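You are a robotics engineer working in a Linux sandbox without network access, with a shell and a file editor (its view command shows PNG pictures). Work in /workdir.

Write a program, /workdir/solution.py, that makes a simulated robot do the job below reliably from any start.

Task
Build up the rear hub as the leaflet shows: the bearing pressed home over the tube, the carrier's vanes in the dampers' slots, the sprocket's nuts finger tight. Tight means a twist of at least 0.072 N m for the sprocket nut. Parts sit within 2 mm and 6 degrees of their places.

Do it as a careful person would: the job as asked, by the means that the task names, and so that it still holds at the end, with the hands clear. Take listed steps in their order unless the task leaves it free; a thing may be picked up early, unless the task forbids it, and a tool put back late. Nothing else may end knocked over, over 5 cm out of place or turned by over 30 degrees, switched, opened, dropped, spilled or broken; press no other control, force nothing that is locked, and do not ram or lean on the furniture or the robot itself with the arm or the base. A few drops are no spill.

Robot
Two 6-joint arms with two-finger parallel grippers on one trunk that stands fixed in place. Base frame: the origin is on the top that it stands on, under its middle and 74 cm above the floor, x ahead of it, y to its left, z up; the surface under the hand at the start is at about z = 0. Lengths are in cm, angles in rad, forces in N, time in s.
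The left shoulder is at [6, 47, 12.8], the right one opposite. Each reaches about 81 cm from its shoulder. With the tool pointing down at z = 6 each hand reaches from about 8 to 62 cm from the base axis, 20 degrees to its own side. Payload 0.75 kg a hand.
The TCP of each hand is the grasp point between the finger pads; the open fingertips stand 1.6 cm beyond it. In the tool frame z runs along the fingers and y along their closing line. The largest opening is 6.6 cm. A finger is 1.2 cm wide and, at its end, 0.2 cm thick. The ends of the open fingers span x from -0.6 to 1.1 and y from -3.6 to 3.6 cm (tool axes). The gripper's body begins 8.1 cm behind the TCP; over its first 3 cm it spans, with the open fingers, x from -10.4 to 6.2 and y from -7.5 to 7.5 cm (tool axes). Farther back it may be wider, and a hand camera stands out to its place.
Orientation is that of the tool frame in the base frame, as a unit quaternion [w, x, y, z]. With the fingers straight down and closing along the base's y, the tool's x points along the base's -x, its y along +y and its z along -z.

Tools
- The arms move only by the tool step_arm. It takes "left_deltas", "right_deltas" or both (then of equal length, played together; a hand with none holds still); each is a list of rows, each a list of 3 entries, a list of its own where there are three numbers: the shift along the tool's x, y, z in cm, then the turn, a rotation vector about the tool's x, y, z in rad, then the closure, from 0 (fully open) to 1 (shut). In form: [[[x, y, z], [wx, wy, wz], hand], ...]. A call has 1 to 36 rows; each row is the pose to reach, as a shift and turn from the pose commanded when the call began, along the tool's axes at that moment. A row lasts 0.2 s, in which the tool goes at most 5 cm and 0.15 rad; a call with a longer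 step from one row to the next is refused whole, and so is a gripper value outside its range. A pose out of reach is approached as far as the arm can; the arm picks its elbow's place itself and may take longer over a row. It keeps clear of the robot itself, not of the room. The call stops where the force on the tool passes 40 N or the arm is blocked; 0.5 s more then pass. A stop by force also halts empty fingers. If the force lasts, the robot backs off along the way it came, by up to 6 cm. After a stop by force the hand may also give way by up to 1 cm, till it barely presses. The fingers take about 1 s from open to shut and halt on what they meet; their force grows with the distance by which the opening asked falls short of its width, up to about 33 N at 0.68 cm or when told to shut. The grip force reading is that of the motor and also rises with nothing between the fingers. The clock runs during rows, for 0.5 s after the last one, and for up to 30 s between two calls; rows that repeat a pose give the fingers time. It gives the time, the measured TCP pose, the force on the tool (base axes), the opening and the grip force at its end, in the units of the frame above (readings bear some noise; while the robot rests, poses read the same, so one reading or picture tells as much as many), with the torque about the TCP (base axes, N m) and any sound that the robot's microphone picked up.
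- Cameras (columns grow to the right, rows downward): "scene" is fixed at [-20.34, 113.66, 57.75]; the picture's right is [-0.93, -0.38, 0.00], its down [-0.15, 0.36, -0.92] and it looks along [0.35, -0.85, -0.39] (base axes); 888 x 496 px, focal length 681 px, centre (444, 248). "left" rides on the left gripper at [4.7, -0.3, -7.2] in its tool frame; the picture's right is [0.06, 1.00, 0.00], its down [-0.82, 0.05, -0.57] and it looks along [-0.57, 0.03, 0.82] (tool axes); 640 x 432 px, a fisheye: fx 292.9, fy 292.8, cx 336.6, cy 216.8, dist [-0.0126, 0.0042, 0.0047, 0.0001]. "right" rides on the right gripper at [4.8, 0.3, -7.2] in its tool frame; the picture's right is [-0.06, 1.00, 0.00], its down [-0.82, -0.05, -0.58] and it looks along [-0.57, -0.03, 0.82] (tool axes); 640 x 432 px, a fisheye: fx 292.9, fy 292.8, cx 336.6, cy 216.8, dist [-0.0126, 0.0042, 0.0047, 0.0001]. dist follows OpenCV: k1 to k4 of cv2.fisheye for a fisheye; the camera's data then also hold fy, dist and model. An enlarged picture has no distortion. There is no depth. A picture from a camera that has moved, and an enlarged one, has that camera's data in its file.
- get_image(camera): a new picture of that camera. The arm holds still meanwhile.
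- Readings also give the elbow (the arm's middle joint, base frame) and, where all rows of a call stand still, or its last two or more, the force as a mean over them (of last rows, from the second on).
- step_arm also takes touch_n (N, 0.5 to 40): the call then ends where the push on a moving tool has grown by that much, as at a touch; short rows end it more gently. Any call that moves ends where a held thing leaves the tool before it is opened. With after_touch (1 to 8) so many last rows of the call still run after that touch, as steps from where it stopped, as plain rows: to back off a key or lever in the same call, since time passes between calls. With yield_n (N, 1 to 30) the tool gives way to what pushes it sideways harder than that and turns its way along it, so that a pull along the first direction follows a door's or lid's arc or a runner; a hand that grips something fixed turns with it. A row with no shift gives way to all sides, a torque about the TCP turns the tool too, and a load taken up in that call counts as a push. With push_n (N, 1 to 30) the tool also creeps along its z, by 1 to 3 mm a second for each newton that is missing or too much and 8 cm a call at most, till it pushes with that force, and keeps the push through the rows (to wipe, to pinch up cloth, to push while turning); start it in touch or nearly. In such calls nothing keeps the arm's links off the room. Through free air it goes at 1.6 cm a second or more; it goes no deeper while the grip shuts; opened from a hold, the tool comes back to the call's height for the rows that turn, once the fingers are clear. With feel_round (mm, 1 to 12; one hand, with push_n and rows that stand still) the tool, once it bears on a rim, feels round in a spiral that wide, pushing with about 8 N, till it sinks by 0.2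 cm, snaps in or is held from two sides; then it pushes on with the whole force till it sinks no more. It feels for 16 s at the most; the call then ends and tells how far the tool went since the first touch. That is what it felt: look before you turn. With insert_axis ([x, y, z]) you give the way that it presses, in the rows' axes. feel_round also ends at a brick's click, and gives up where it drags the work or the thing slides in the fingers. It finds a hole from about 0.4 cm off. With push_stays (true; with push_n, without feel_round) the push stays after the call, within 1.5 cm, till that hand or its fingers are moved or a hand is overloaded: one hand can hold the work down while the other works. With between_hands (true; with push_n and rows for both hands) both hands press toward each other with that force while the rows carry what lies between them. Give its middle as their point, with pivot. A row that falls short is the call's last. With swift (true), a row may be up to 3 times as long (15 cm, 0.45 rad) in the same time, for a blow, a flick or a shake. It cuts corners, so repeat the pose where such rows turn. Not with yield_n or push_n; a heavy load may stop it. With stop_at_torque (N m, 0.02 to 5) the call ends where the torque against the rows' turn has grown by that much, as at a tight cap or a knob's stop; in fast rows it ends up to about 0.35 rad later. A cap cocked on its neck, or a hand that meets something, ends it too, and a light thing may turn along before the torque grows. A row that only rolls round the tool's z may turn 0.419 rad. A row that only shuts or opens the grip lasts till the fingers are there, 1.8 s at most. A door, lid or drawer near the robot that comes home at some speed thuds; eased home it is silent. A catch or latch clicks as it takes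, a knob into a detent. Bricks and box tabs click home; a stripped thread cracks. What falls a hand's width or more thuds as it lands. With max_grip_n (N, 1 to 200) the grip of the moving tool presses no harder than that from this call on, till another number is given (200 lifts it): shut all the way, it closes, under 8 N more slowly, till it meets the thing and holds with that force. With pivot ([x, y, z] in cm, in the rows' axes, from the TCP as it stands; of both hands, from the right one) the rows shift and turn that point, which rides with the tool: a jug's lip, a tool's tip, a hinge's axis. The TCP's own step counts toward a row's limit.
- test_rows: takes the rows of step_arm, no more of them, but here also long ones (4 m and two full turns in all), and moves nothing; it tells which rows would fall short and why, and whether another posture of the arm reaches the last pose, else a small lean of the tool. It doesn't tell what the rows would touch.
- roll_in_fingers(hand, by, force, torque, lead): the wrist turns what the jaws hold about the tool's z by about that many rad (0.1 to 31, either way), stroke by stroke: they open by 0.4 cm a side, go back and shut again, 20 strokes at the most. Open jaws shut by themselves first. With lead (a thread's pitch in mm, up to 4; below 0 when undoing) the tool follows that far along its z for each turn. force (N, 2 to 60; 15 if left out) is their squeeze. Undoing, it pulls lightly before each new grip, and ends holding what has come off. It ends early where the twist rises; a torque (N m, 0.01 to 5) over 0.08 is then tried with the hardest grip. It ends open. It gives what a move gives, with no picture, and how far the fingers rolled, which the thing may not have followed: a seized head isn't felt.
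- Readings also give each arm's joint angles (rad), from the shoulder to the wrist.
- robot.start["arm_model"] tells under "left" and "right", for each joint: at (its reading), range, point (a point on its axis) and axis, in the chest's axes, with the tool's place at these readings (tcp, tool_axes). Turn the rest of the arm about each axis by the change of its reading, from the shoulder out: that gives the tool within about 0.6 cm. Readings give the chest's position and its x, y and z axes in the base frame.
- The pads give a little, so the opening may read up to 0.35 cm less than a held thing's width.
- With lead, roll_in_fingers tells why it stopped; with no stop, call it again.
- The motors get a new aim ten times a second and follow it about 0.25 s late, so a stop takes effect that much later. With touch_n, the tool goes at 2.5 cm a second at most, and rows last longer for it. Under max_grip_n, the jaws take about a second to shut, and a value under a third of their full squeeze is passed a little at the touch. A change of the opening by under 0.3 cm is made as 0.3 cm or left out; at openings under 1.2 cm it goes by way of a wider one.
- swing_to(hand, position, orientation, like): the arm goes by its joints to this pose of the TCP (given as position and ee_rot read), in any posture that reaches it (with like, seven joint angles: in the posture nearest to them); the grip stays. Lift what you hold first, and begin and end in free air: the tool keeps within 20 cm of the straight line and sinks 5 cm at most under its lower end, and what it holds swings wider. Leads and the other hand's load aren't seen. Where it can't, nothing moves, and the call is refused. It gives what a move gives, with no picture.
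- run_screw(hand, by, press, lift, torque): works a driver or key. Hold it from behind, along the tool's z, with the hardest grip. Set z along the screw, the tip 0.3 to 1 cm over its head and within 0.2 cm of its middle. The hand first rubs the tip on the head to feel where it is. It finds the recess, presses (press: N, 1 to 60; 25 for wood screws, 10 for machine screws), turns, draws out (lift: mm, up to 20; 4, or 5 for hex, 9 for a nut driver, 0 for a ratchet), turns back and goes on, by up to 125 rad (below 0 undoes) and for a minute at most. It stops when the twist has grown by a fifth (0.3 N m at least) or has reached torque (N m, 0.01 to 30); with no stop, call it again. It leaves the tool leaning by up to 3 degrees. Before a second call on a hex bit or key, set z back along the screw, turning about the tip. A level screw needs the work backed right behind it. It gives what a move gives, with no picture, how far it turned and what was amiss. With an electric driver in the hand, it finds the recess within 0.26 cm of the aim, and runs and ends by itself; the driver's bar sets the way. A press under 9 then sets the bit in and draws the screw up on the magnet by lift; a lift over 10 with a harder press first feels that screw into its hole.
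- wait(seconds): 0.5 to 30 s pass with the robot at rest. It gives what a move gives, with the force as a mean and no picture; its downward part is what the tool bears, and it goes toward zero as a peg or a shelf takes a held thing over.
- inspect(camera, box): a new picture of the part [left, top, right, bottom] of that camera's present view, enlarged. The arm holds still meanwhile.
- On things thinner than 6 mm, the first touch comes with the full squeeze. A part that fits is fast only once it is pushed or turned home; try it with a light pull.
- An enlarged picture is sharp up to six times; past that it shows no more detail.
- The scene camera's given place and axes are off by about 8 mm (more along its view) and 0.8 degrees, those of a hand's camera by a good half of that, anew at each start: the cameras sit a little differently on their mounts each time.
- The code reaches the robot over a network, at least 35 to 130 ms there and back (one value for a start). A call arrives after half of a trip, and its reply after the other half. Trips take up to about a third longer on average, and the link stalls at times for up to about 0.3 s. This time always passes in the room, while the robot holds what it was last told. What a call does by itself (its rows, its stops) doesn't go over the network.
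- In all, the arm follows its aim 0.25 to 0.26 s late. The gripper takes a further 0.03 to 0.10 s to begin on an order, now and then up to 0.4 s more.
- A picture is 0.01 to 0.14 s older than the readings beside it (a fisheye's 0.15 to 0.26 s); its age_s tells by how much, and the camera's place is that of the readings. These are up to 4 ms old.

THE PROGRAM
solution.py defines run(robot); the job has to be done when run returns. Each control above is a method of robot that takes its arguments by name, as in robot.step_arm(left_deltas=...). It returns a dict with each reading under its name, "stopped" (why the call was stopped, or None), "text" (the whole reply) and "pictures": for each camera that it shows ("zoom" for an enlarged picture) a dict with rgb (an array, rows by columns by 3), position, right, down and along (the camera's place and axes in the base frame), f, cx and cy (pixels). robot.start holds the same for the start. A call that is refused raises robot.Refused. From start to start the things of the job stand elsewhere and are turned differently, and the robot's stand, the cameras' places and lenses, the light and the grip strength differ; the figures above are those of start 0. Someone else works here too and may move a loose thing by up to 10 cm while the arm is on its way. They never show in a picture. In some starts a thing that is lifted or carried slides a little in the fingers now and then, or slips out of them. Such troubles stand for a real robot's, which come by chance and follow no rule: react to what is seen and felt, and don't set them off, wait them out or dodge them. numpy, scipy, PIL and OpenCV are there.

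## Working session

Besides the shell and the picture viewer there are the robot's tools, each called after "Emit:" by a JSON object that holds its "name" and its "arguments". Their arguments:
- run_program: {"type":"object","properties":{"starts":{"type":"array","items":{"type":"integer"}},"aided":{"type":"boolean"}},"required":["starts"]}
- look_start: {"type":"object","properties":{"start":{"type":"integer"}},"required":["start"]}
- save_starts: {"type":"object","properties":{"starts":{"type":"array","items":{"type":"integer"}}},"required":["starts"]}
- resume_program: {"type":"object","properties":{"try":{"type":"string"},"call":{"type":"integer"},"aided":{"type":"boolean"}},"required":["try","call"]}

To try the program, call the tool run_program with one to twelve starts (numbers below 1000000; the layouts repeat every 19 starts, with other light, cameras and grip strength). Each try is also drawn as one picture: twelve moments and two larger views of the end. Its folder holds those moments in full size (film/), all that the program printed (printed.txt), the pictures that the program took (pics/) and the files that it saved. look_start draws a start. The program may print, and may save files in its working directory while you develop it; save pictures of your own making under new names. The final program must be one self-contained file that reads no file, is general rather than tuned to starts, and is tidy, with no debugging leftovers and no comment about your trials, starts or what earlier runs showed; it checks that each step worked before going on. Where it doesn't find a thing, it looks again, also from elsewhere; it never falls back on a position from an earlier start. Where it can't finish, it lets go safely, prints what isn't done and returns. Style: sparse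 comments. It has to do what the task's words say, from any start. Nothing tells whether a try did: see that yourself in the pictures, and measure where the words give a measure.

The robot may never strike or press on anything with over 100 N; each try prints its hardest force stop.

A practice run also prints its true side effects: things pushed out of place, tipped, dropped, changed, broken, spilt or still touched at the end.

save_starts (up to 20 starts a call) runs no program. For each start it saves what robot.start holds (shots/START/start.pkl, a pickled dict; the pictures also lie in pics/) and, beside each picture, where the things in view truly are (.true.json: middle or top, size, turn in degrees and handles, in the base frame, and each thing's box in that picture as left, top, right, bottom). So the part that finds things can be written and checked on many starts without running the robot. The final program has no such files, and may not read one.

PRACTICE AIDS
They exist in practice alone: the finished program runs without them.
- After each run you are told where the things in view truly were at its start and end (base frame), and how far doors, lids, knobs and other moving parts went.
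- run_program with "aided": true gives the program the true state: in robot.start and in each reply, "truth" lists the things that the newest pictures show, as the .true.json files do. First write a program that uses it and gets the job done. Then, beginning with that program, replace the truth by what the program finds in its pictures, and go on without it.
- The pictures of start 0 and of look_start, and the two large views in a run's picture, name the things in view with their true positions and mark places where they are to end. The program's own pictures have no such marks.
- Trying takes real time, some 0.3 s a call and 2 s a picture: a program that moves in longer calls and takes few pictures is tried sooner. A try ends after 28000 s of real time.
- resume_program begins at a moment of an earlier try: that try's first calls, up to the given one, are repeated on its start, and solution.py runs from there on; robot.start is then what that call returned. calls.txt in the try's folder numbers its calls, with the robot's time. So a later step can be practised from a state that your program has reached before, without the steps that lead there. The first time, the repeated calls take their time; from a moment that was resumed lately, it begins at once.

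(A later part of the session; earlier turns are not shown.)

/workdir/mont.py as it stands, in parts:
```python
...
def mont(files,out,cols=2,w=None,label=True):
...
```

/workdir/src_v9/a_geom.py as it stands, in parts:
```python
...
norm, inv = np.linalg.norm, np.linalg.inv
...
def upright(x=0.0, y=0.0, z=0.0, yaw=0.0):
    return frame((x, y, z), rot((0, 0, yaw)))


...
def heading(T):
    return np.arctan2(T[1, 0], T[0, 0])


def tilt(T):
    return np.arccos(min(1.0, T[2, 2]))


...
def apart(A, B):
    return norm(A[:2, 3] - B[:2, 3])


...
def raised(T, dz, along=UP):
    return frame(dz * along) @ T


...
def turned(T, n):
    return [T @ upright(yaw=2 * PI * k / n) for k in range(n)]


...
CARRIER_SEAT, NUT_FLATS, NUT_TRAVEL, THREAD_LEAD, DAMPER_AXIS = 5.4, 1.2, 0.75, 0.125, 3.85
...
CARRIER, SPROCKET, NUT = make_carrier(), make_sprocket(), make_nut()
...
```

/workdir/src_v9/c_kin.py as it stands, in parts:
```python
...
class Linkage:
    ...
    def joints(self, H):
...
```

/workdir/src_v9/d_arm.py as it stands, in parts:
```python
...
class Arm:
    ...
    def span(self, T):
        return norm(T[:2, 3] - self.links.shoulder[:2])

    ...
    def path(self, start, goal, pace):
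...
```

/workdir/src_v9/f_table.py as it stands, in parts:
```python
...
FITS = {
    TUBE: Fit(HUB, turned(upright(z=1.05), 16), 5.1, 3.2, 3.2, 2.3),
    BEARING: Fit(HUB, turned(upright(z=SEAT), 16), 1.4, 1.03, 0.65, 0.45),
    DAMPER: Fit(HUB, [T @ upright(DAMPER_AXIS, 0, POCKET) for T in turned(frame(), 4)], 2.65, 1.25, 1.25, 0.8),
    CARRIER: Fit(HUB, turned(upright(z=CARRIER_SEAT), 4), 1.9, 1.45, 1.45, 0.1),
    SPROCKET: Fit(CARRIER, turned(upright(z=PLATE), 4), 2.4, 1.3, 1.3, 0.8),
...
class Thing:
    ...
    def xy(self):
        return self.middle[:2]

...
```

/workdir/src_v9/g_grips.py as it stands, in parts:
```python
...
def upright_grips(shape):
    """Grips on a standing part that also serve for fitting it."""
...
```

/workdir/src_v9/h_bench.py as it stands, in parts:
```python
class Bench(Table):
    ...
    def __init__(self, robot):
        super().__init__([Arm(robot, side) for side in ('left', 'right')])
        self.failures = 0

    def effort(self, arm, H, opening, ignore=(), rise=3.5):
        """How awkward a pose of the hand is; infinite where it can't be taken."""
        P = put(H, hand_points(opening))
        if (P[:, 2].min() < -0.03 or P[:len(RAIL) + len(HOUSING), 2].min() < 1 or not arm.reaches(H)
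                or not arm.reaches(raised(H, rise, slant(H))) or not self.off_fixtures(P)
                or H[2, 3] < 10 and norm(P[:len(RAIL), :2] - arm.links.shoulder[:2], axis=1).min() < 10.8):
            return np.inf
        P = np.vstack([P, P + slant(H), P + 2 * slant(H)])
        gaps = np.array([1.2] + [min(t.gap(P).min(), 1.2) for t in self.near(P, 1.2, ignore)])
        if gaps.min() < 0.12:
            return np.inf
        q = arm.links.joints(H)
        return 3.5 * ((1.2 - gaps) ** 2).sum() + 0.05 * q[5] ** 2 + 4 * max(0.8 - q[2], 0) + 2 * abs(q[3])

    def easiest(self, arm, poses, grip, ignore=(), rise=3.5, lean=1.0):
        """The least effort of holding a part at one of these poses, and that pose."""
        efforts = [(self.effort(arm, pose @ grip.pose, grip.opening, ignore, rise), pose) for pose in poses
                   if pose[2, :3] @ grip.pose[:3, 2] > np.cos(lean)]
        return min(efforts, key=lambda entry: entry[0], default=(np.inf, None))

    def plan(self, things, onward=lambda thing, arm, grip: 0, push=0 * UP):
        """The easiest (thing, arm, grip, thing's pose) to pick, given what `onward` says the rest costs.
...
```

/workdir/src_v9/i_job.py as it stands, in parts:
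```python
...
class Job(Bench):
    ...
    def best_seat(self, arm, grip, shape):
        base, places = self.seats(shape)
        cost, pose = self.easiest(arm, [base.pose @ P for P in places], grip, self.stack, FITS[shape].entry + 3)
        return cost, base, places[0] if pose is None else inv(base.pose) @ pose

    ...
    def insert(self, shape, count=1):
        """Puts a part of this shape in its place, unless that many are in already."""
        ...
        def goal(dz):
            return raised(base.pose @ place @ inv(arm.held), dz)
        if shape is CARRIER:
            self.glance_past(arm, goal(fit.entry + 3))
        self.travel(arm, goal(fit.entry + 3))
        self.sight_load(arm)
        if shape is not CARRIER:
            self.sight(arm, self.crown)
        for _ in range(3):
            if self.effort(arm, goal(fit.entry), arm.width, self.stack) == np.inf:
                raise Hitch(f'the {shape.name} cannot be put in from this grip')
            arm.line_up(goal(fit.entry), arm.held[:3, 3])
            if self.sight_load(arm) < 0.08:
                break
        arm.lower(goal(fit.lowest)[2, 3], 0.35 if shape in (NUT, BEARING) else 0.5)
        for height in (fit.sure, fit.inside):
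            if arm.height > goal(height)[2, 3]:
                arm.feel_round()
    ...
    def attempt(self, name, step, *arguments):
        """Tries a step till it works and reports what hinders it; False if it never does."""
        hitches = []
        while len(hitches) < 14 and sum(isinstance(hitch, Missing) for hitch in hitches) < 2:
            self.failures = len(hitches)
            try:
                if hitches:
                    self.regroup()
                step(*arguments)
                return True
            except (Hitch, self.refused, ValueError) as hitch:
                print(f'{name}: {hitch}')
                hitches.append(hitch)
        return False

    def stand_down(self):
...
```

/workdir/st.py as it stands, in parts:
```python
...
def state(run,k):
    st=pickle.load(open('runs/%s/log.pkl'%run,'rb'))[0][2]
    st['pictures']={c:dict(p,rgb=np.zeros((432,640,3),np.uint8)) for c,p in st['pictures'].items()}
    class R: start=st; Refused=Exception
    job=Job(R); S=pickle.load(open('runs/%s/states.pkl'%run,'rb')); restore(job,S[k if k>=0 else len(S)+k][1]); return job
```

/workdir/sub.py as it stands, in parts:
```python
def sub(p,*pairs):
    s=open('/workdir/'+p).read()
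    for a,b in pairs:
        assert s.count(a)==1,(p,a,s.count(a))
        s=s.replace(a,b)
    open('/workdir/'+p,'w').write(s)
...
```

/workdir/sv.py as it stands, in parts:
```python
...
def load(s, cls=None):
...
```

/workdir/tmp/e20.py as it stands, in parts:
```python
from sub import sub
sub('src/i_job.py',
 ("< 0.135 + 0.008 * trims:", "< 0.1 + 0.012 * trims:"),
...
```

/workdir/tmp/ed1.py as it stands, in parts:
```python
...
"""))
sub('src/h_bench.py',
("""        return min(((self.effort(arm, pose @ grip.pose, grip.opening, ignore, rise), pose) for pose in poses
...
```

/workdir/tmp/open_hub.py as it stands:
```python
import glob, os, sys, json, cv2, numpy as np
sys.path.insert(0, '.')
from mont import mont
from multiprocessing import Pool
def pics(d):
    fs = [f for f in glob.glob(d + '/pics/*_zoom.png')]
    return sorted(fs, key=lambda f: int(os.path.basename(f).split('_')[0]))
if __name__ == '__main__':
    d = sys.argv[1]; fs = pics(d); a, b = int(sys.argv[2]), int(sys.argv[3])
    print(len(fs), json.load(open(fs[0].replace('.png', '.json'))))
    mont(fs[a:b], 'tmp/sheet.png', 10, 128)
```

View /workdir/tmp/open3.png

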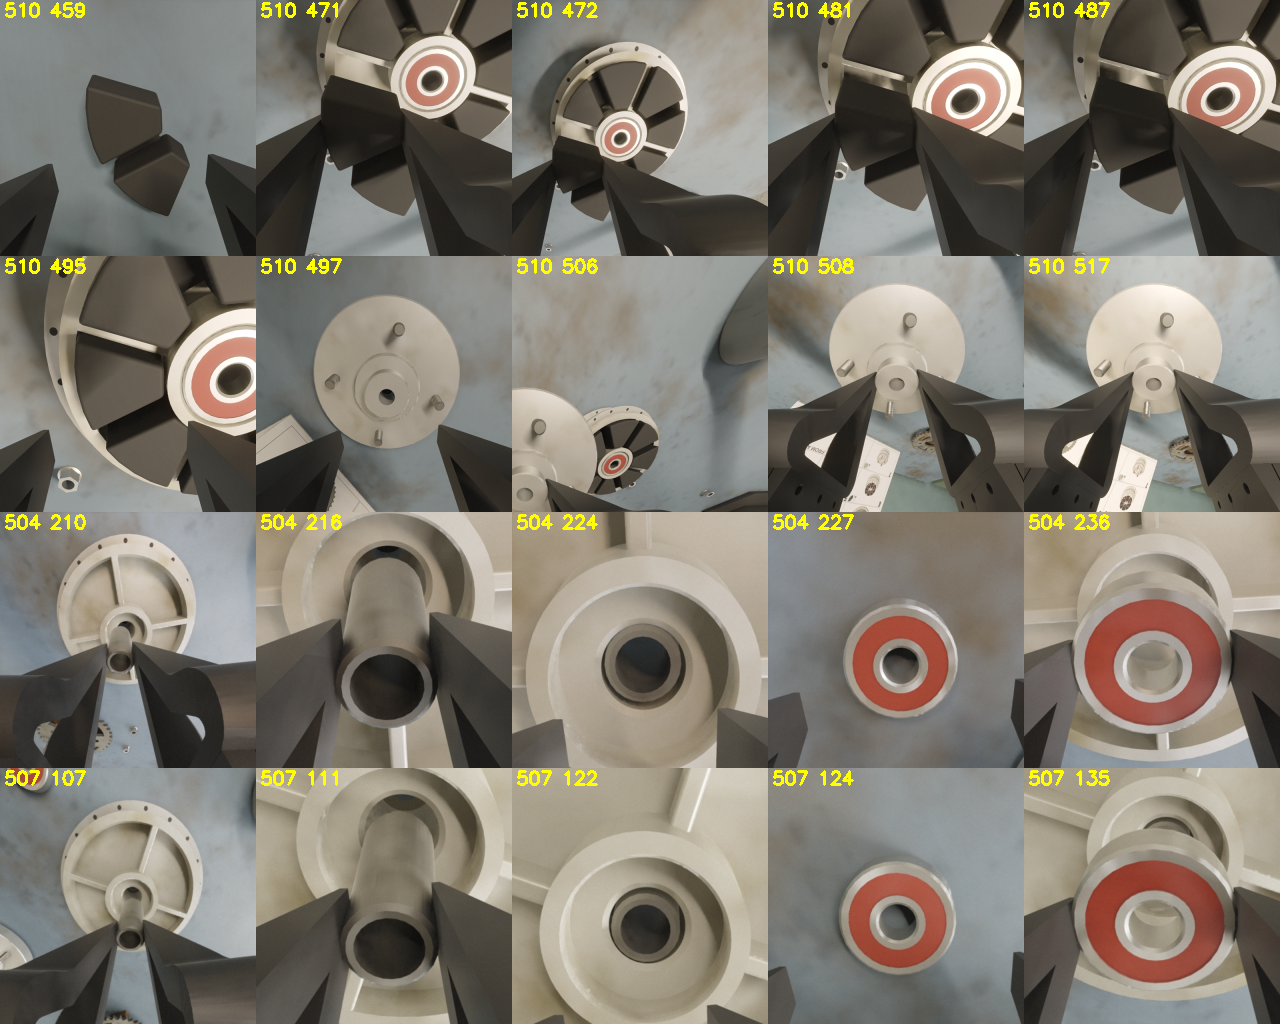

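Emit:
{"name": "run_program", "arguments": {"starts": [512,513,514,515,516,517,518], "aided": false}}

```text
start 512: the program ran to its end; ended at 1198 s after 714 calls; force stops 0; side effects: none; picture: runs/052_start512/film.png
truly, at the start (base frame, cm): rear wheel hub middle [40.1, -2.6, 3.5], turned -9.0 degrees; distance tube middle [33.2, -47.1, 2.4], turned -108.0 degrees; rubber damper middle [14.5, -12.7, 1.2], turned 136.0 degrees; rubber damper middle [24.7, -25.1, 1.2], turned -34.0 degrees; rubber damper middle [41.4, -37.0, 1.2], turned 85.0 degrees; rubber damper middle [24.8, -36.9, 1.2], turned 158.0 degrees; sprocket carrier middle [41.9, -20.2, 2.3], turned -6.0 degrees; rear sprocket middle [39.5, 16.0, 2.5], turned -90.0 degrees; wheel bearing middle [42.6, -53.1, 0.6], turned 18.0 degrees; sprocket nut middle [22.5, -3.5, 0.5], turned -87.0 degrees; sprocket nut middle [23.6, 4.1, 0.5], turned -121.0 degrees; sprocket nut middle [9.1, 10.2, 0.5], turned 53.0 degrees; sprocket nut middle [26.9, -2.7, 0.5], turned 166.0 degrees; leaflet middle [65.8, -7.4, 13.3], turned -86.0 degrees
truly, at the end (base frame, cm): rear wheel hub middle [22.6, -0.1, 3.5], turned -12.0 degrees; distance tube middle [22.6, 0.0, 3.4], turned -30.0 degrees; rubber damper middle [21.8, -3.8, 5.8], turned -102.0 degrees; rubber damper middle [26.4, -0.9, 5.8], turned -12.0 degrees; rubber damper middle [23.4, 3.7, 5.8], turned 78.0 degrees; rubber damper middle [18.8, 0.7, 5.8], turned 168.0 degrees; sprocket carrier middle [22.6, 0.0, 7.7], turned -12.0 degrees; rear sprocket middle [22.6, -0.1, 8.0], turned 168.0 degrees; wheel bearing middle [22.6, -0.1, 6.5], turned 93.0 degrees; sprocket nut middle [25.0, -3.8, 8.8], turned -95.0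 degrees; sprocket nut middle [26.4, 2.4, 8.8], turned 144.0 degrees; sprocket nut middle [18.8, -2.5, 8.8], turned 144.0 degrees; sprocket nut middle [20.1, 3.7, 8.8], turned 162.0 degrees

start 513: the program ran to its end; ended at 1230 s after 708 calls; force stops 0; side effects: none; picture: runs/052_start513/film.png
truly, at the start (base frame, cm): rear wheel hub middle [18.5, 12.8, 3.5], turned -74.0 degrees; distance tube middle [13.0, -8.7, 2.4], turned -28.0 degrees; rubber damper middle [33.8, 3.6, 1.2], turned 88.0 degrees; rubber damper middle [43.1, -25.4, 1.2], turned -170.0 degrees; rubber damper middle [20.3, -9.3, 1.2], turned -175.0 degrees; rubber damper middle [19.3, -19.1, 1.2], turned 21.0 degrees; sprocket carrier middle [34.4, -8.1, 2.3], turned 16.0 degrees; rear sprocket middle [34.5, 31.0, 2.5], turned -90.0 degrees; wheel bearing middle [12.2, -0.6, 0.6], turned 30.0 degrees; sprocket nut middle [40.8, 13.2, 0.5], turned -57.0 degrees; sprocket nut middle [24.0, 36.5, 0.5], turned 72.0 degrees; sprocket nut middle [26.9, 26.0, 0.5], turned 120.0 degrees; sprocket nut middle [41.7, 22.3, 0.5], turned 8.0 degrees; leaflet middle [57.9, 3.1, 13.3], turned -96.0 degrees
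truly, at the end (base frame, cm): rear wheel hub middle [20.4, 0.3, 3.5], turned -89.0 degrees; distance tube middle [20.5, 0.2, 3.4], turned -38.0 degrees; rubber damper middle [20.4, 4.2, 5.8], turned 91.0 degrees; rubber damper middle [20.5, -3.6, 5.8], turned -89.0 degrees; rubber damper middle [16.5, 0.3, 5.8], turned -179.0 degrees; rubber damper middle [24.3, 0.4, 5.8], turned 1.0 degrees; sprocket carrier middle [20.4, 0.3, 7.7], turned 1.0 degrees; rear sprocket middle [20.4, 0.3, 8.0], turned -178.0 degrees; wheel bearing middle [20.4, 0.3, 6.5], turned 30.0 degrees; sprocket nut middle [17.2, 3.4, 8.8], turned -149.0 degrees; sprocket nut middle [23.5, 3.5, 8.8], turned 26.0 degrees; sprocket nut middle [23.6, -2.9, 8.8], turned 25.0 degrees; sprocket nut middle [17.2, -2.9, 8.8], turned -124.0 degrees
damper 2: the damper slipped out of the fingers
sprocket: the sprocket slipped out of the fingers

start 514: the program ran to its end; ended at 1184 s after 704 calls; force stops 0; side effects: none; picture: runs/052_start514/film.png
truly, at the start (base frame, cm): rear wheel hub middle [29.2, 9.0, 3.5], turned -88.0 degrees; distance tube middle [15.8, 1.5, 2.4], turned -160.0 degrees; rubber damper middle [10.2, -20.0, 1.2], turned -155.0 degrees; rubber damper middle [7.1, -9.9, 1.2], turned 23.0 degrees; rubber damper middle [42.2, -19.3, 1.2], turned -36.0 degrees; rubber damper middle [35.6, -28.7, 1.2], turned -87.0 degrees; sprocket carrier middle [27.7, -12.7, 2.3], turned -77.0 degrees; rear sprocket middle [29.5, 26.0, 2.5], turned -90.0 degrees; wheel bearing middle [19.6, -34.3, 0.6], turned -117.0 degrees; sprocket nut middle [8.4, 32.2, 0.5], turned -35.0 degrees; sprocket nut middle [10.9, 8.5, 0.5], turned 78.0 degrees; sprocket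 nut middle [19.9, 36.7, 0.5], turned -11.0 degrees
truly, at the end (base frame, cm): rear wheel hub middle [20.0, 1.1, 3.5], turned -103.0 degrees; sprocket carrier middle [20.0, 1.2, 7.7], turned -103.0 degrees; rear sprocket middle [20.0, 1.2, 8.0], turned 168.0 degrees; sprocket nut middle [23.8, 3.6, 8.8], turned -50.0 degrees; sprocket nut middle [16.2, -1.2, 8.8], turned 160.0 degrees; sprocket nut middle [17.6, 5.0, 8.8], turned 73.0 degrees; sprocket nut middle [22.4, -2.6, 8.8], turned -47.0 degrees
nut 4: the nut needs another grip

start 515: the program ran to its end; ended at 1178 s after 667 calls; force stops 0; side effects: none; picture: runs/052_start515/film.png
truly, at the start (base frame, cm): rear wheel hub middle [30.7, -7.5, 3.5], turned -89.0 degrees; distance tube middle [40.2, -21.7, 2.4], turned 91.0 degrees; rubber damper middle [13.8, 1.3, 1.2], turned -133.0 degrees; rubber damper middle [6.7, -14.9, 1.2], turned 125.0 degrees; rubber damper middle [31.7, -27.0, 1.2], turned 114.0 degrees; rubber damper middle [43.7, -15.1, 1.2], turned -17.0 degrees; sprocket carrier middle [50.5, -38.1, 2.3], turned -155.0 degrees; rear sprocket middle [34.5, 21.0, 2.5], turned -90.0 degrees; wheel bearing middle [14.1, 10.5, 0.6], turned 68.0 degrees; sprocket nut middle [39.9, 7.5, 0.5], turned 57.0 degrees; sprocket nut middle [33.4, 7.9, 0.5], turned 147.0 degrees; sprocket nut middle [47.6, 1.0, 0.5], turned -96.0 degrees; sprocket nut middle [8.2, 24.8, 0.5], turned 106.0 degrees; leaflet middle [61.7, 4.4, 13.3], turned -87.0 degrees
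truly, at the end (base frame, cm): rear wheel hub middle [20.5, -0.6, 3.5], turned -76.0 degrees; distance tube middle [20.5, -0.6, 3.4], turned 123.0 degrees; rubber damper middle [16.7, -1.6, 5.8], turned -166.0 degrees; rubber damper middle [19.6, 3.1, 5.8], turned 104.0 degrees; rubber damper middle [24.3, 0.2, 5.8], turned 14.0 degrees; sprocket carrier middle [20.4, -0.6, 7.7], turned -76.0 degrees; rear sprocket middle [20.4, -0.6, 8.0], turned -167.0 degrees; wheel bearing middle [20.5, -0.6, 6.5], turned 59.0 degrees; sprocket nut middle [16.6, 1.7, 8.8], turned 8.0 degrees; sprocket nut middle [18.1, -4.5, 8.8], turned 66.0 degrees; sprocket nut middle [24.3, -3.0, 8.8], turned -114.0 degrees; sprocket nut middle [22.7, 3.2, 8.8], turned 126.0 degrees
damper 3: the damper slipped out of the fingers

start 516: the program ran to its end; ended at 1306 s after 773 calls; force stops 0; side effects: none; picture: runs/052_start516/film.png
truly, at the start (base frame, cm): rear wheel hub middle [38.1, -6.7, 3.5], turned -86.0 degrees; distance tube middle [18.9, -40.2, 2.4], turned -139.0 degrees; rubber damper middle [21.2, -12.0, 1.2], turned 30.0 degrees; rubber damper middle [13.7, -27.3, 1.2], turned -137.0 degrees; rubber damper middle [32.1, -44.4, 1.2], turned 145.0 degrees; rubber damper middle [43.1, -42.6, 1.2], turned -24.0 degrees; sprocket carrier middle [32.1, -26.4, 2.3], turned -88.0 degrees; rear sprocket middle [34.5, 11.0, 2.5], turned -90.0 degrees; wheel bearing middle [20.4, 7.0, 0.6], turned -113.0 degrees; sprocket nut middle [44.0, 12.6, 0.5], turned 75.0 degrees; sprocket nut middle [18.7, -4.5, 0.5], turned 8.0 degrees; sprocket nut middle [14.1, -17.6, 0.5], turned 151.0 degrees; sprocket nut middle [36.5, 23.5, 0.5], turned -96.0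 degrees; leaflet middle [57.5, -12.7, 13.3], turned -92.0 degrees
truly, at the end (base frame, cm): rear wheel hub middle [20.4, -1.1, 3.5], turned -92.0 degrees; rubber damper middle [24.2, -1.2, 5.8], turned -2.0 degrees; rubber damper middle [16.5, -0.9, 5.8], turned 178.0 degrees; rubber damper middle [20.5, 2.7, 5.8], turned 88.0 degrees; sprocket carrier middle [20.3, -1.0, 7.7], turned -92.0 degrees; rear sprocket middle [20.3, -1.0, 8.0], turned -93.0 degrees; wheel bearing middle [20.4, -1.1, 6.5], turned -114.0 degrees; sprocket nut middle [23.7, 16.4, 0.5], turned 84.0 degrees; sprocket nut middle [23.6, 2.1, 8.8], turned 22.0 degrees; sprocket nut middle [17.3, 2.3, 8.8], turned 113.0 degrees; sprocket nut middle [17.0, -4.0, 8.8], turned -101.0 degrees
tube: the bearing slipped out of the fingers
damper 3: the damper is not in its seat
nut 4: the nut cannot be put in from this grip
nut 4: the nut cannot be put in from this grip
nut 4: the nut cannot be put in from this grip
nut 4: the nut cannot be put in from this grip
nut 4: the nut cannot be put in from this grip
nut 4: the nut cannot be put in from this grip
nut 4: the nut cannot be put in from this grip
nut 4: the nut cannot be put in from this grip
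nut 4: the nut cannot be put in from this grip
nut 4: the nut cannot be put in from this grip
nut 4: the nut cannot be put in from this grip
nut 4: the nut cannot be put in from this grip
nut 4: the nut cannot be put in from this grip
nut 4: the nut cannot be put in from this grip
Not done: nut 4, centring the carrier

start 517: the program ran to its end; ended at 1248 s after 773 calls; force stops 0; side effects: none; picture: runs/052_start517/film.png
truly, at the start (base frame, cm): rear wheel hub middle [43.4, 1.9, 3.5], turned -154.0 degrees; distance tube middle [8.3, 10.1, 2.4], turned 143.0 degrees; rubber damper middle [28.1, -5.4, 1.2], turned 37.0 degrees; rubber damper middle [28.7, -18.8, 1.2], turned -175.0 degrees; rubber damper middle [41.0, -38.2, 1.2], turned 133.0 degrees; rubber damper middle [25.7, -30.7, 1.2], turned 82.0 degrees; sprocket carrier middle [43.2, -19.5, 2.3], turned -13.0 degrees; rear sprocket middle [39.5, 26.0, 2.5], turned -90.0 degrees; wheel bearing middle [29.0, 11.3, 0.6], turned 64.0 degrees; sprocket nut middle [19.5, -7.3, 0.5], turned -149.0 degrees; sprocket nut middle [22.6, 7.7, 0.5], turned -40.0 degrees; sprocket nut middle [25.4, 24.9, 0.5], turned 107.0 degrees; sprocket nut middle [39.9, 17.8, 0.5], turned 20.0 degrees; leaflet middle [67.4, 11.6, 13.3], turned -90.0 degrees
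truly, at the end (base frame, cm): rear wheel hub middle [22.1, -1.9, 3.5], turned -144.0 degrees; rubber damper middle [25.2, 0.2, 5.8], turned 36.0 degrees; rubber damper middle [24.3, -5.1, 5.8], turned -54.0 degrees; rubber damper middle [19.0, -4.2, 5.8], turned -144.0 degrees; rubber damper middle [19.8, 1.1, 5.8], turned 125.0 degrees; sprocket carrier middle [22.1, -2.0, 7.7], turned 35.0 degrees; rear sprocket middle [22.1, -1.9, 8.0], turned -145.0 degrees; wheel bearing middle [22.1, -1.9, 6.5], turned 57.0 degrees; sprocket nut middle [26.5, -2.7, 8.8], turned 149.0 degrees; sprocket nut middle [22.8, 2.4, 8.8], turned -76.0 degrees; sprocket nut middle [17.6, -1.2, 8.8], turned 59.0 degrees; sprocket nut middle [21.3, -6.4, 8.8], turned -18.0 degrees
nut 3: the nut cannot be put in from this grip
nut 3: the nut cannot be put in from this grip
centring the carrier: the hand does not get to its place

start 518: the program ran to its end; ended at 1453 s after 849 calls; force stops 0; side effects: none; picture: runs/052_start518/film.png
truly, at the start (base frame, cm): rear wheel hub middle [42.1, 8.0, 3.5], turned -161.0 degrees; distance tube middle [21.5, -24.0, 2.4], turned 156.0 degrees; rubber damper middle [16.3, 2.7, 1.2], turned -168.0 degrees; rubber damper middle [37.4, -42.3, 1.2], turned -5.0 degrees; rubber damper middle [47.2, -35.5, 1.2], turned -52.0 degrees; rubber damper middle [49.2, -15.6, 1.2], turned -177.0 degrees; sprocket carrier middle [34.2, -12.4, 2.3], turned -57.0 degrees; rear sprocket middle [39.5, 26.0, 2.5], turned -90.0 degrees; wheel bearing middle [27.4, 16.5, 0.6], turned 37.0 degrees; sprocket nut middle [19.4, -13.0, 0.5], turned 132.0 degrees; sprocket nut middle [46.8, 27.9, 0.5], turned 0.0 degrees; sprocket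 nut middle [26.5, 6.7, 0.5], turned 64.0 degrees; sprocket nut middle [29.2, 39.2, 0.5], turned -6.0 degrees; leaflet middle [66.1, 8.1, 13.3], turned -91.0 degrees
truly, at the end (base frame, cm): rear wheel hub middle [22.1, -0.1, 3.5], turned -134.0 degrees; distance tube middle [22.1, -0.1, 3.4], turned 165.0 degrees; rubber damper middle [19.4, 2.7, 5.8], turned 137.0 degrees; rubber damper middle [25.0, -2.6, 5.8], turned -44.0 degrees; rubber damper middle [24.8, 2.8, 5.8], turned 46.0 degrees; sprocket carrier middle [22.1, 0.0, 7.7], turned -43.0 degrees; rear sprocket middle [22.1, 0.0, 8.0], turned -133.0 degrees; wheel bearing middle [22.1, -0.1, 6.5], turned 18.0 degrees; sprocket nut middle [22.2, -4.5, 8.8], turned 84.0 degrees; sprocket nut middle [26.6, 0.1, 8.8], turned -53.0 degrees; sprocket nut middle [17.6, -0.2, 8.8], turned 70.0 degrees; sprocket nut middle [22.0, 4.5, 8.8], turned -68.0 degrees
damper 1: the damper does not go in
damper 1: the damper does not go in
```

```bash
cd /workdir; python3 - <<'E'
import sys, json, os
sys.path.insert(0, '.'); sys.path.insert(0, 'tmp')
from open_hub import pics
from mont import mont
fs = pics('runs/052_start516'); print(len(fs))
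mont(fs[-48:-24], 'tmp/sheet.png', 8, 160)
for f in fs[-48:-24]:
    j = json.load(open(f.replace('.png', '.json'))); print(os.path.basename(f), j['position'], j['along'])
E
cat src/c_kin.py; grep -n -A16 "def off_fixtures" src/f_table.py; grep -n -A12 "def seats" src/f_table.py; cat st.py
```

```text
150
536_zoom.png [16.01, -1.29, 21.37] [0.0462, 0.6096, -0.7914]
544_zoom.png [15.9, -1.92, 18.77] [0.0522, 0.6177, -0.7847]
551_zoom.png [20.9, 4.09, 21.75] [-0.5495, -0.1929, -0.8129]
552_zoom.png [20.9, 4.09, 21.75] [-0.5495, -0.1928, -0.8129]
599_zoom.png [34.59, 27.93, 12.9] [0.2386, -0.4797, -0.8443]
610_zoom.png [15.34, 0.0, 22.15] [0.2585, -0.4405, -0.8597]
611_zoom.png [15.34, 0.0, 22.15] [0.2585, -0.4407, -0.8597]
620_zoom.png [15.67, 0.76, 19.79] [0.238, -0.4626, -0.854]
628_zoom.png [15.85, -7.46, 22.36] [0.2132, 0.5309, -0.8202]
629_zoom.png [15.85, -7.46, 22.36] [0.2132, 0.5309, -0.8202]
680_zoom.png [42.76, 17.77, 13.36] [0.1452, -0.5505, -0.8222]
690_zoom.png [19.29, -3.6, 22.81] [0.5285, 0.0402, -0.8479]
691_zoom.png [19.29, -3.61, 22.81] [0.5286, 0.0401, -0.8479]
693_zoom.png [19.93, -3.31, 22.12] [0.5052, 0.0454, -0.8617]
694_zoom.png [19.93, -3.3, 22.13] [0.5052, 0.0452, -0.8617]
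696_zoom.png [21.75, 21.11, 12.12] [0.2435, -0.4915, -0.8362]
707_zoom.png [21.77, 20.9, 13.19] [0.2277, -0.4827, -0.8457]
717_zoom.png [28.55, -1.03, 21.98] [-0.5455, -0.2774, -0.7909]
718_zoom.png [28.55, -1.03, 21.98] [-0.5456, -0.2774, -0.7908]
721_zoom.png [19.77, -3.6, 22.88] [0.5157, 0.0332, -0.8562]
722_zoom.png [19.78, -3.6, 22.88] [0.5158, 0.0331, -0.8561]
724_zoom.png [20.43, -1.15, 22.77] [0.4424, -0.2703, -0.8552]
725_zoom.png [20.43, -1.15, 22.77] [0.4424, -0.2705, -0.8551]
727_zoom.png [20.38, 19.94, 12.54] [0.4106, -0.3378, -0.847]


# ---------------------------------------------------------------- the arms
# A "hand" frame has its origin between the fingertips, z up along the fingers, x away from the camera.

TIP = frame((0, 0, 1.6), np.diag([-1.0, 1.0, -1.0]))


def about_y(a):
    c, s = np.cos(a), np.sin(a)
    return np.array([[c, 0, s], [0, 1, 0], [-s, 0, c]])


def about_z(a):
    c, s = np.cos(a), np.sin(a)
    return np.array([[c, -s, 0], [s, c, 0], [0, 0, 1]])


def leaning(angle, towards=0.0):
    """The fingers point that far from straight down, towards a heading."""
    return frame(R=about_z(towards) @ about_y(-angle) @ about_z(-towards))


def finger_edges(width):
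    edges = []
    for s in (-1, 1):
        y = width / 2 - 0.01
        edges += [line((-0.72, s * y, 0), (0.08, s * y, 0), 10),
                  line((0.216, s * (y + 0.01), 0.1), (1.453, s * (y + 0.357), 3.5), 24),
                  line((-0.861, s * (y + 0.259), 0.2), (-1.323, s * (y + 1.273), 2.5), 20)]
    return Shape('fingers', 1, 1.5, 0.0, edges)


def finger_body(width, side):
    corners = [(-0.9, 0, 0), (0.2, 0, 0), (-0.9, 0.2, 0), (0.2, 0.2, 0), (2.2, 0.55, 5.5), (-1.3, 0.3, 2.5),
               (-1.4, 1.35, 2.5), (-1.9, 2.9, 5.5), (-1.9, 0.55, 5.5), (2.2, 3.5, 5.5)]
    return (np.array(corners) + (0, width / 2, 0)) * (1, side, 1)


class Linkage:
    """Joints: waist, upper arm from upright, elbow, forearm roll, wrist bend, wrist roll."""
    LOW = np.array([-2.9, -1.2, 0.5, -1.5, 0.25, -2.85])
    HIGH = np.array([2.9, 1.35, 2.85, 1.5, 2.13, 2.85])

    def __init__(self, model, chest):
        points = np.array(model['point'])
        self.shoulder = points[1] + chest
        self.upper, self.fore = norm(points[3] - points[1]), norm(points[5] - points[3])
        self.palm = norm(model['tcp'] - points[5]) + TIP[2, 3]

    def hand(self, q):
        waist = about_z(q[0])
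        fore = waist @ about_y(q[1] + q[2])
        R = fore @ about_z(q[3]) @ about_y(q[4]) @ about_z(q[5])
        p = self.upper * (waist @ about_y(q[1]))[:, 2] + self.fore * fore[:, 2] + self.palm * R[:, 2]
        return frame(self.shoulder + p, R @ TIP[:3, :3])

    def joints(self, H):
        w = H[:3, 3] + self.palm * H[:3, 2] - self.shoulder
        a, b = self.upper, self.fore
        elbow = np.arccos(np.clip((w @ w - a * a - b * b) / (2 * a * b), -1, 1))
        waist = np.arctan2(w[1], w[0])
        upper = np.arctan2(norm(w[:2]), w[2]) - np.arctan2(b * np.sin(elbow), a + b * np.cos(elbow))
        R = (about_z(waist) @ about_y(upper + elbow)).T @ H[:3, :3] @ TIP[:3, :3]
        return np.array([waist, upper, elbow, np.arctan2(R[1, 2], R[0, 2]), np.arccos(np.clip(R[2, 2], -1, 1)),
                         np.arctan2(R[2, 1], -R[2, 0])])

    def course(self, H):
        """Bearing, range and height from the shoulder, then lean and twist: blends of these stay in reach."""
        d = H[:3, 3] - self.shoulder
        bearing = np.arctan2(d[1], d[0])
        R = about_z(-bearing) @ H[:3, :3]
        lean = np.array([-R[1, 2], R[0, 2], 0]) / np.sinc(tilt(R) / PI)
        return np.array([bearing, norm(d[:2]), d[2], lean[0], lean[1], heading(rot(-lean) @ R)])

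    def on_course(self, c):
        return frame(self.shoulder + (*polar(c[1], c[0]), c[2]), about_z(c[0]) @ rot((c[3], c[4], 0)) @ about_z(c[5]))
130:    def off_fixtures(self, P, margin=1.5):
131-        """Whether these points keep off the leaflet, the robot's post and the arms' feet."""
132-        if self.leaflet is not None:
133-            x, y, z = put(inv(self.leaflet), P).T
134-            if ((x > 0.56 * z - 9.9 - margin) & (x < 10 + margin) & (abs(y) < 21 + margin) & (z < 26.5 + margin)).any():
135-                return False
136-        if (norm(P[:, :2], axis=1) < np.where(P[:, 2] < 8, 5.5, 3.5)).any():
137-            return False
138-        low = P[P[:, 2] < 18, :2]
139-        return not any((norm(low - arm.links.shoulder[:2], axis=1) < 8).any() for arm in self.arms)
140-
141-    def near(self, points, within, ignore=()):
142-        return [t for t in self.standing(ignore) if norm(points - t.middle, axis=-1).min() < t.shape.extent + within]
143-
144-    def gap(self, points, ignore=(), most=1.2):
145-        """How far each of these points lies from the nearest thing."""
146-        return np.min([np.full(len(points), most)] + [t.gap(points) for t in self.near(points, most, ignore)], 0)
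106:    def seats(self, shape):
107-        """The places that are still free for a part of this shape."""
108-        base = self.hub if FITS[shape].base is HUB else self.carrier
109-        taken = [t for t in self.things if t.fitted and t.shape is shape]
110-        return base, [P for P in FITS[shape].places if all(apart(base.pose @ P, t.pose) > 2 for t in taken)]
111-
112-    def place(self, thing, pose):
113-        """Notes where a thing is; what is fitted together moves together."""
114-        if thing.pose is not None and thing.fitted:
115-            turn = wrap(heading(pose) - heading(thing.pose), 2 * PI / thing.shape.fold)
116-            change = upright(*pose[:3, 3], heading(thing.pose) + turn) @ inv(thing.pose)
117-            for part in self.stack:
118-                part.pose, part.known = change @ part.pose, True
from dev import *
SH={s.name:s for s in (HUB,TUBE,BEARING,DAMPER,CARRIER,SPROCKET,NUT,STAND)}
def restore(job,blob):
    S=pickle.loads(blob); job.leaflet=S['leaflet']
    for a,d in zip(job.arms,S['arms']): a.__dict__.update(d)
    job.things=[]
    for d in S['things']:
        t=Thing(SH[d['shape']]); t.__dict__.update({k:v for k,v in d.items() if k!='shape'}); job.things.append(t)
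    job.hub,job.carrier,job.sprocket=job.things[:3]
def state(run,k):
    st=pickle.load(open('runs/%s/log.pkl'%run,'rb'))[0][2]
    st['pictures']={c:dict(p,rgb=np.zeros((432,640,3),np.uint8)) for c,p in st['pictures'].items()}
    class R: start=st; Refused=Exception
    job=Job(R); S=pickle.load(open('runs/%s/states.pkl'%run,'rb')); restore(job,S[k if k>=0 else len(S)+k][1]); return job
```

View /workdir/tmp/sheet.png

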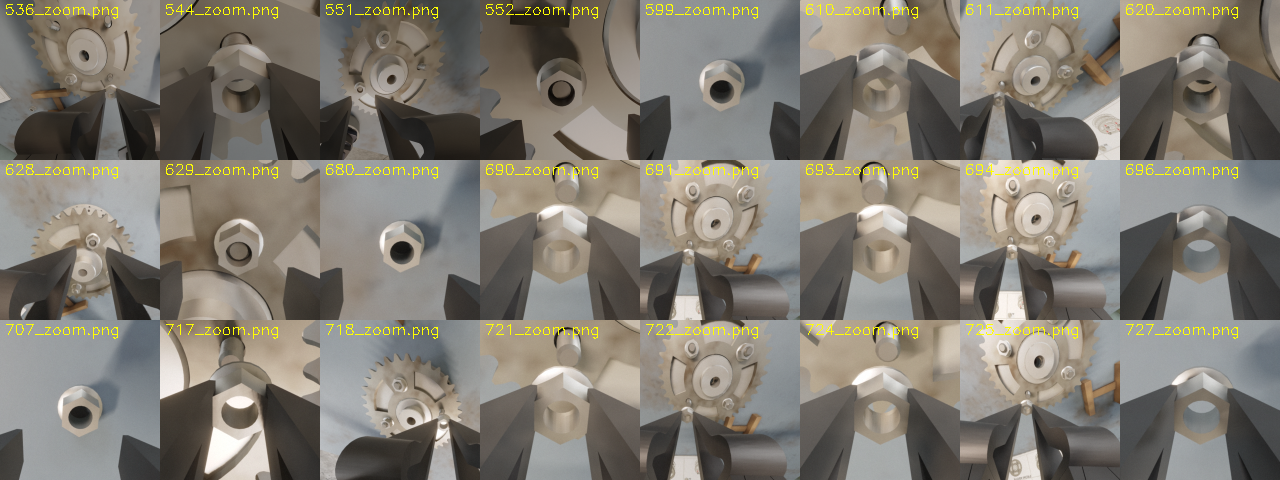

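```bash
cd /workdir && cat > tmp/win.py <<'E'
from st import *
job = state('047_start409', -3)
arm = job.arms[0]; arm.zero = np.zeros(6); job.leaflet = None
fit = FITS[NUT]; grip = upright_grips(NUT)[0]
job.things = [t for t in job.things if t.fitted and t.shape is not NUT]
for y in np.arange(0.2, -2.5, -0.15):
    job.carrier.pose = upright(20.3, y, CARRIER_SEAT, np.radians(-92))
    place = min(fit.places, key=lambda P: norm((job.carrier.pose @ P)[:2, 3] - (23.4, y - 3.3)))
    poses = turned(job.carrier.pose @ place, 12)
    cost, pose = job.easiest(arm, poses, grip, job.stack, fit.entry + 3)
    check = job.effort(arm, raised(pose @ grip.pose, fit.entry), 1.3, job.stack) if cost < np.inf else None
    print('%.2f span %.1f plan %.2f check %s' % (y, arm.span(poses[0]), cost, check))
E
PYTHONPATH=. python3 tmp/win.py
```

```text
Traceback (most recent call last):
  File "/workdir/tmp/win.py", line 1, in <module>
    from st import *
  File "/workdir/st.py", line 1, in <module>
    from dev import *
  File "/workdir/dev.py", line 4, in <module>
    for _f in sorted(glob.glob('/workdir/src/[a-y]_*.py')): exec(compile(open(_f).read(),_f,'exec'))
                                                            ~~~~^^^^^^^^^^^^^^^^^^^^^^^^^^^^^^^^^^^^
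  File "/workdir/src/a_geom.py", line 7, in <module>
    import cv2
ModuleNotFoundError: No module named 'cv2'
```

```bash
cd /workdir && PYTHONPATH=.:$PYTHONPATH python3 tmp/win.py
```

```text
0.20 span 53.0 plan 0.16 check 0.2727502359005612
0.05 span 53.2 plan 0.21 check 0.3223485921864601
-0.10 span 53.3 plan 0.26 check 0.37280929782292116
-0.25 span 53.4 plan 0.31 check 0.4241791174017426
-0.40 span 53.6 plan 0.36 check 0.4765092235293107
-0.55 span 53.7 plan 0.41 check 0.5298557999681436
-0.70 span 53.9 plan 0.46 check 0.5842807552218927
-0.85 span 54.0 plan 0.51 check inf
-1.00 span 54.2 plan 0.57 check inf
-1.15 span 54.3 plan 0.66 check inf
-1.30 span 54.4 plan 0.80 check inf
-1.45 span 54.6 plan inf check None
-1.60 span 54.7 plan inf check None
-1.75 span 54.9 plan inf check None
-1.90 span 55.0 plan inf check None
-2.05 span 55.2 plan inf check None
-2.20 span 55.3 plan inf check None
-2.35 span 55.4 plan inf check None
-2.50 span 55.6 plan inf check None
```

```bash
cd /workdir; python3 - <<'E'
import sys, json, os, cv2
sys.path.insert(0, '.'); sys.path.insert(0, 'tmp')
from open_hub import pics
from mont import mont
fs = pics('runs/052_start518'); red = []
for f in fs:
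    im = cv2.imread(f).astype(float)
    red.append(((im[..., 2] > 1.7 * im[..., 1]) & (im[..., 2] > 1.7 * im[..., 0]) & (im[..., 2] > 70)).sum())
k = max(i for i, r in enumerate(red) if r > 50000)
mont(fs[k + 2:k + 17], 'tmp/sheet.png', 5, 256)
for f in fs[k + 2:k + 17]:
    j = json.load(open(f.replace('.png', '.json'))); print(os.path.basename(f), j['position'], j['along'])
E
grep -n -A3 "^def apart" src/a_geom.py
```

```text
276_zoom.png [41.58, -37.33, 15.24] [0.571, 0.1145, -0.813]
285_zoom.png [25.79, -5.28, 20.19] [-0.0038, 0.5972, -0.8021]
286_zoom.png [25.79, -5.28, 20.2] [-0.0037, 0.5972, -0.8021]
295_zoom.png [26.06, -5.75, 17.1] [-0.0196, 0.6163, -0.7873]
304_zoom.png [26.02, -5.68, 20.35] [-0.0182, 0.6105, -0.7918]
305_zoom.png [26.02, -5.68, 20.35] [-0.018, 0.6105, -0.7918]
311_zoom.png [25.86, -6.13, 17.36] [0.0117, 0.6296, -0.7769]
321_zoom.png [21.57, -29.84, 12.61] [0.2817, 0.5607, -0.7787]
331_zoom.png [18.4, -4.14, 21.63] [0.4259, 0.3782, -0.8219]
348_zoom.png [17.47, -2.13, 21.93] [0.4333, 0.3724, -0.8207]
350_zoom.png [11.68, -25.91, 15.78] [-0.0245, 0.6123, -0.7903]
361_zoom.png [15.66, -1.58, 19.79] [0.2694, 0.5052, -0.8199]
362_zoom.png [15.66, -1.58, 19.79] [0.2694, 0.5052, -0.8199]
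368_zoom.png [16.27, -2.9, 17.44] [0.1964, 0.5697, -0.7981]
376_zoom.png [16.23, -2.95, 19.33] [0.1957, 0.5713, -0.7971]
78:def apart(A, B):
79-    return norm(A[:2, 3] - B[:2, 3])
80-
81-
```

View /workdir/tmp/sheet.png

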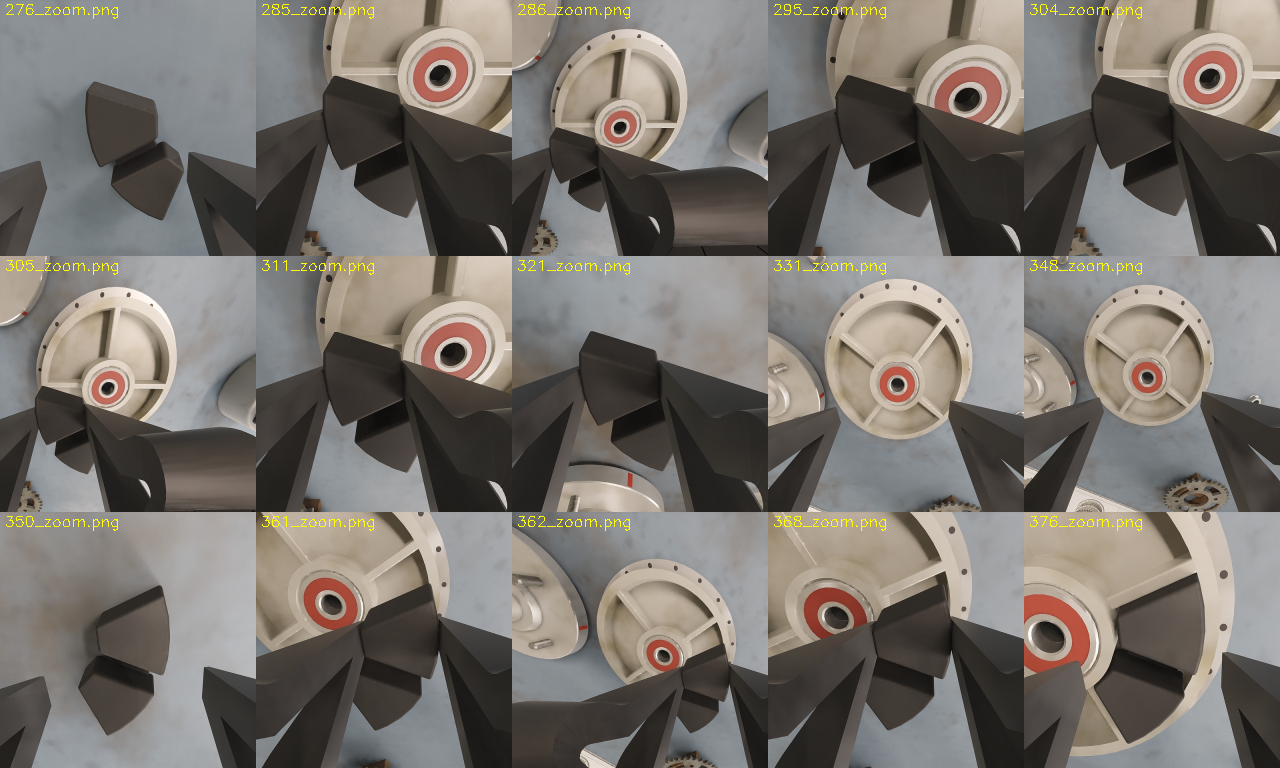

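```bash
cd /workdir && cat > tmp/e21.py <<'E'
from sub import sub
sub('src/i_job.py',
 ("if self.effort(arm, goal(fit.entry), arm.width, self.stack) == np.inf:",
  "if self.effort(arm, goal(0), arm.grip.opening, self.stack, fit.entry + 2) == np.inf:"),
 ("""        hitches = []
        while""", """        hitches, self.setbacks = [], []
        while"""),
 ("""                hitches.append(hitch)
""", """                hitches.append(hitch)
                self.setbacks += [(arm, arm.hand) for arm in self.arms if not arm.parked]
"""))
sub('src/h_bench.py',
 ("        self.failures = 0\n", "        self.failures, self.setbacks = 0, []\n"),
 ("""        q = arm.links.joints(H)
        return 3.5 * ((1.2 - gaps) ** 2).sum() + 0.05 * q[5] ** 2 + 4 * max(0.8 - q[2], 0) + 2 * abs(q[3])
""", """        q = arm.links.joints(H)
        strain = 0.05 * q[5] ** 2 + 4 * max(0.8 - q[2], 0) + 2 * abs(q[3])
        return strain + 3.5 * ((1.2 - gaps) ** 2).sum() + 0.25 * self.repeats(arm, H)

    def repeats(self, arm, H):
        \"\"\"How many axes this pose shares with those in which the present step has failed at the same place.\"\"\"
        return sum(((H * T).sum(0)[:3] > 0.993).sum() for one, T in self.setbacks if one is arm and apart(H, T) < 4)
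"""))
E
PYTHONPATH=.:$PYTHONPATH python3 tmp/e21.py; diff -r src_v9 src
cat > tmp/win2.py <<'E'
from st import *
job = state('047_start409', -3); job.leaflet = None
arm = job.arms[0]; arm.zero = np.zeros(6)
nuts = [t for t in job.things if t.shape is NUT]
job.place(job.carrier, upright(20.3, -1.0, CARRIER_SEAT, np.radians(-92)))
far = min(nuts, key=lambda t: norm(t.xy - (23.4, -4.3)))
for t in nuts: t.fitted = t.known = True
far.fitted = False; far.pose = upright(23.7, 16.4, 0); far.rest = 0
print([t.xy.round(1) for t in nuts])
for k in range(8):
    thing, a, grip, pose = job.plan([far], lambda _, arm, grip: job.best_seat(arm, grip, NUT)[0])
    cost, base, place = job.best_seat(a, grip, NUT); H = base.pose @ place @ grip.pose
    print(k, a.side, 'lean %.2f yaw %.0f cost %.2f check %.2f' % (tilt(H), np.degrees(heading(H)), cost + grip.cost, job.effort(a, H, grip.opening, job.stack, 2.95)))
    job.setbacks.append((a, raised(H, 4)))
E
PYTHONPATH=.:$PYTHONPATH python3 tmp/win2.py
```

```text
diff -r src_v9/h_bench.py src/h_bench.py
12c12
<         self.failures = 0
---
>         self.failures, self.setbacks = 0, []
26c26,31
<         return 3.5 * ((1.2 - gaps) ** 2).sum() + 0.05 * q[5] ** 2 + 4 * max(0.8 - q[2], 0) + 2 * abs(q[3])
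---
>         strain = 0.05 * q[5] ** 2 + 4 * max(0.8 - q[2], 0) + 2 * abs(q[3])
>         return strain + 3.5 * ((1.2 - gaps) ** 2).sum() + 0.25 * self.repeats(arm, H)
> 
>     def repeats(self, arm, H):
>         """How many axes this pose shares with those in which the present step has failed at the same place."""
>         return sum(((H * T).sum(0)[:3] > 0.993).sum() for one, T in self.setbacks if one is arm and apart(H, T) < 4)
diff -r src_v9/i_job.py src/i_job.py
214c214
<             if self.effort(arm, goal(fit.entry), arm.width, self.stack) == np.inf:
---
>             if self.effort(arm, goal(0), arm.grip.opening, self.stack, fit.entry + 2) == np.inf:
391c391
<         hitches = []
---
>         hitches, self.setbacks = [], []
401a402
>                 self.setbacks += [(arm, arm.hand) for arm in self.arms if not arm.parked]
[array([17.2,  2.3]), array([17. , -4.1]), array([45.7,  0.3]), array([23.7, 16.4])]
0 left lean 0.00 yaw -62 cost 0.00 check 0.00
1 left lean 0.00 yaw -92 cost 0.26 check 0.26
2 left lean 0.00 yaw -32 cost 0.52 check 0.52
3 left lean 0.00 yaw -92 cost 0.57 check 0.57
4 left lean 0.00 yaw -122 cost 0.79 check 0.79
5 left lean 0.00 yaw -32 cost 0.82 check 0.82
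6 left lean 0.15 yaw -62 cost 0.65 check 0.05
7 left lean 0.15 yaw -62 cost 0.88 check 0.28
```

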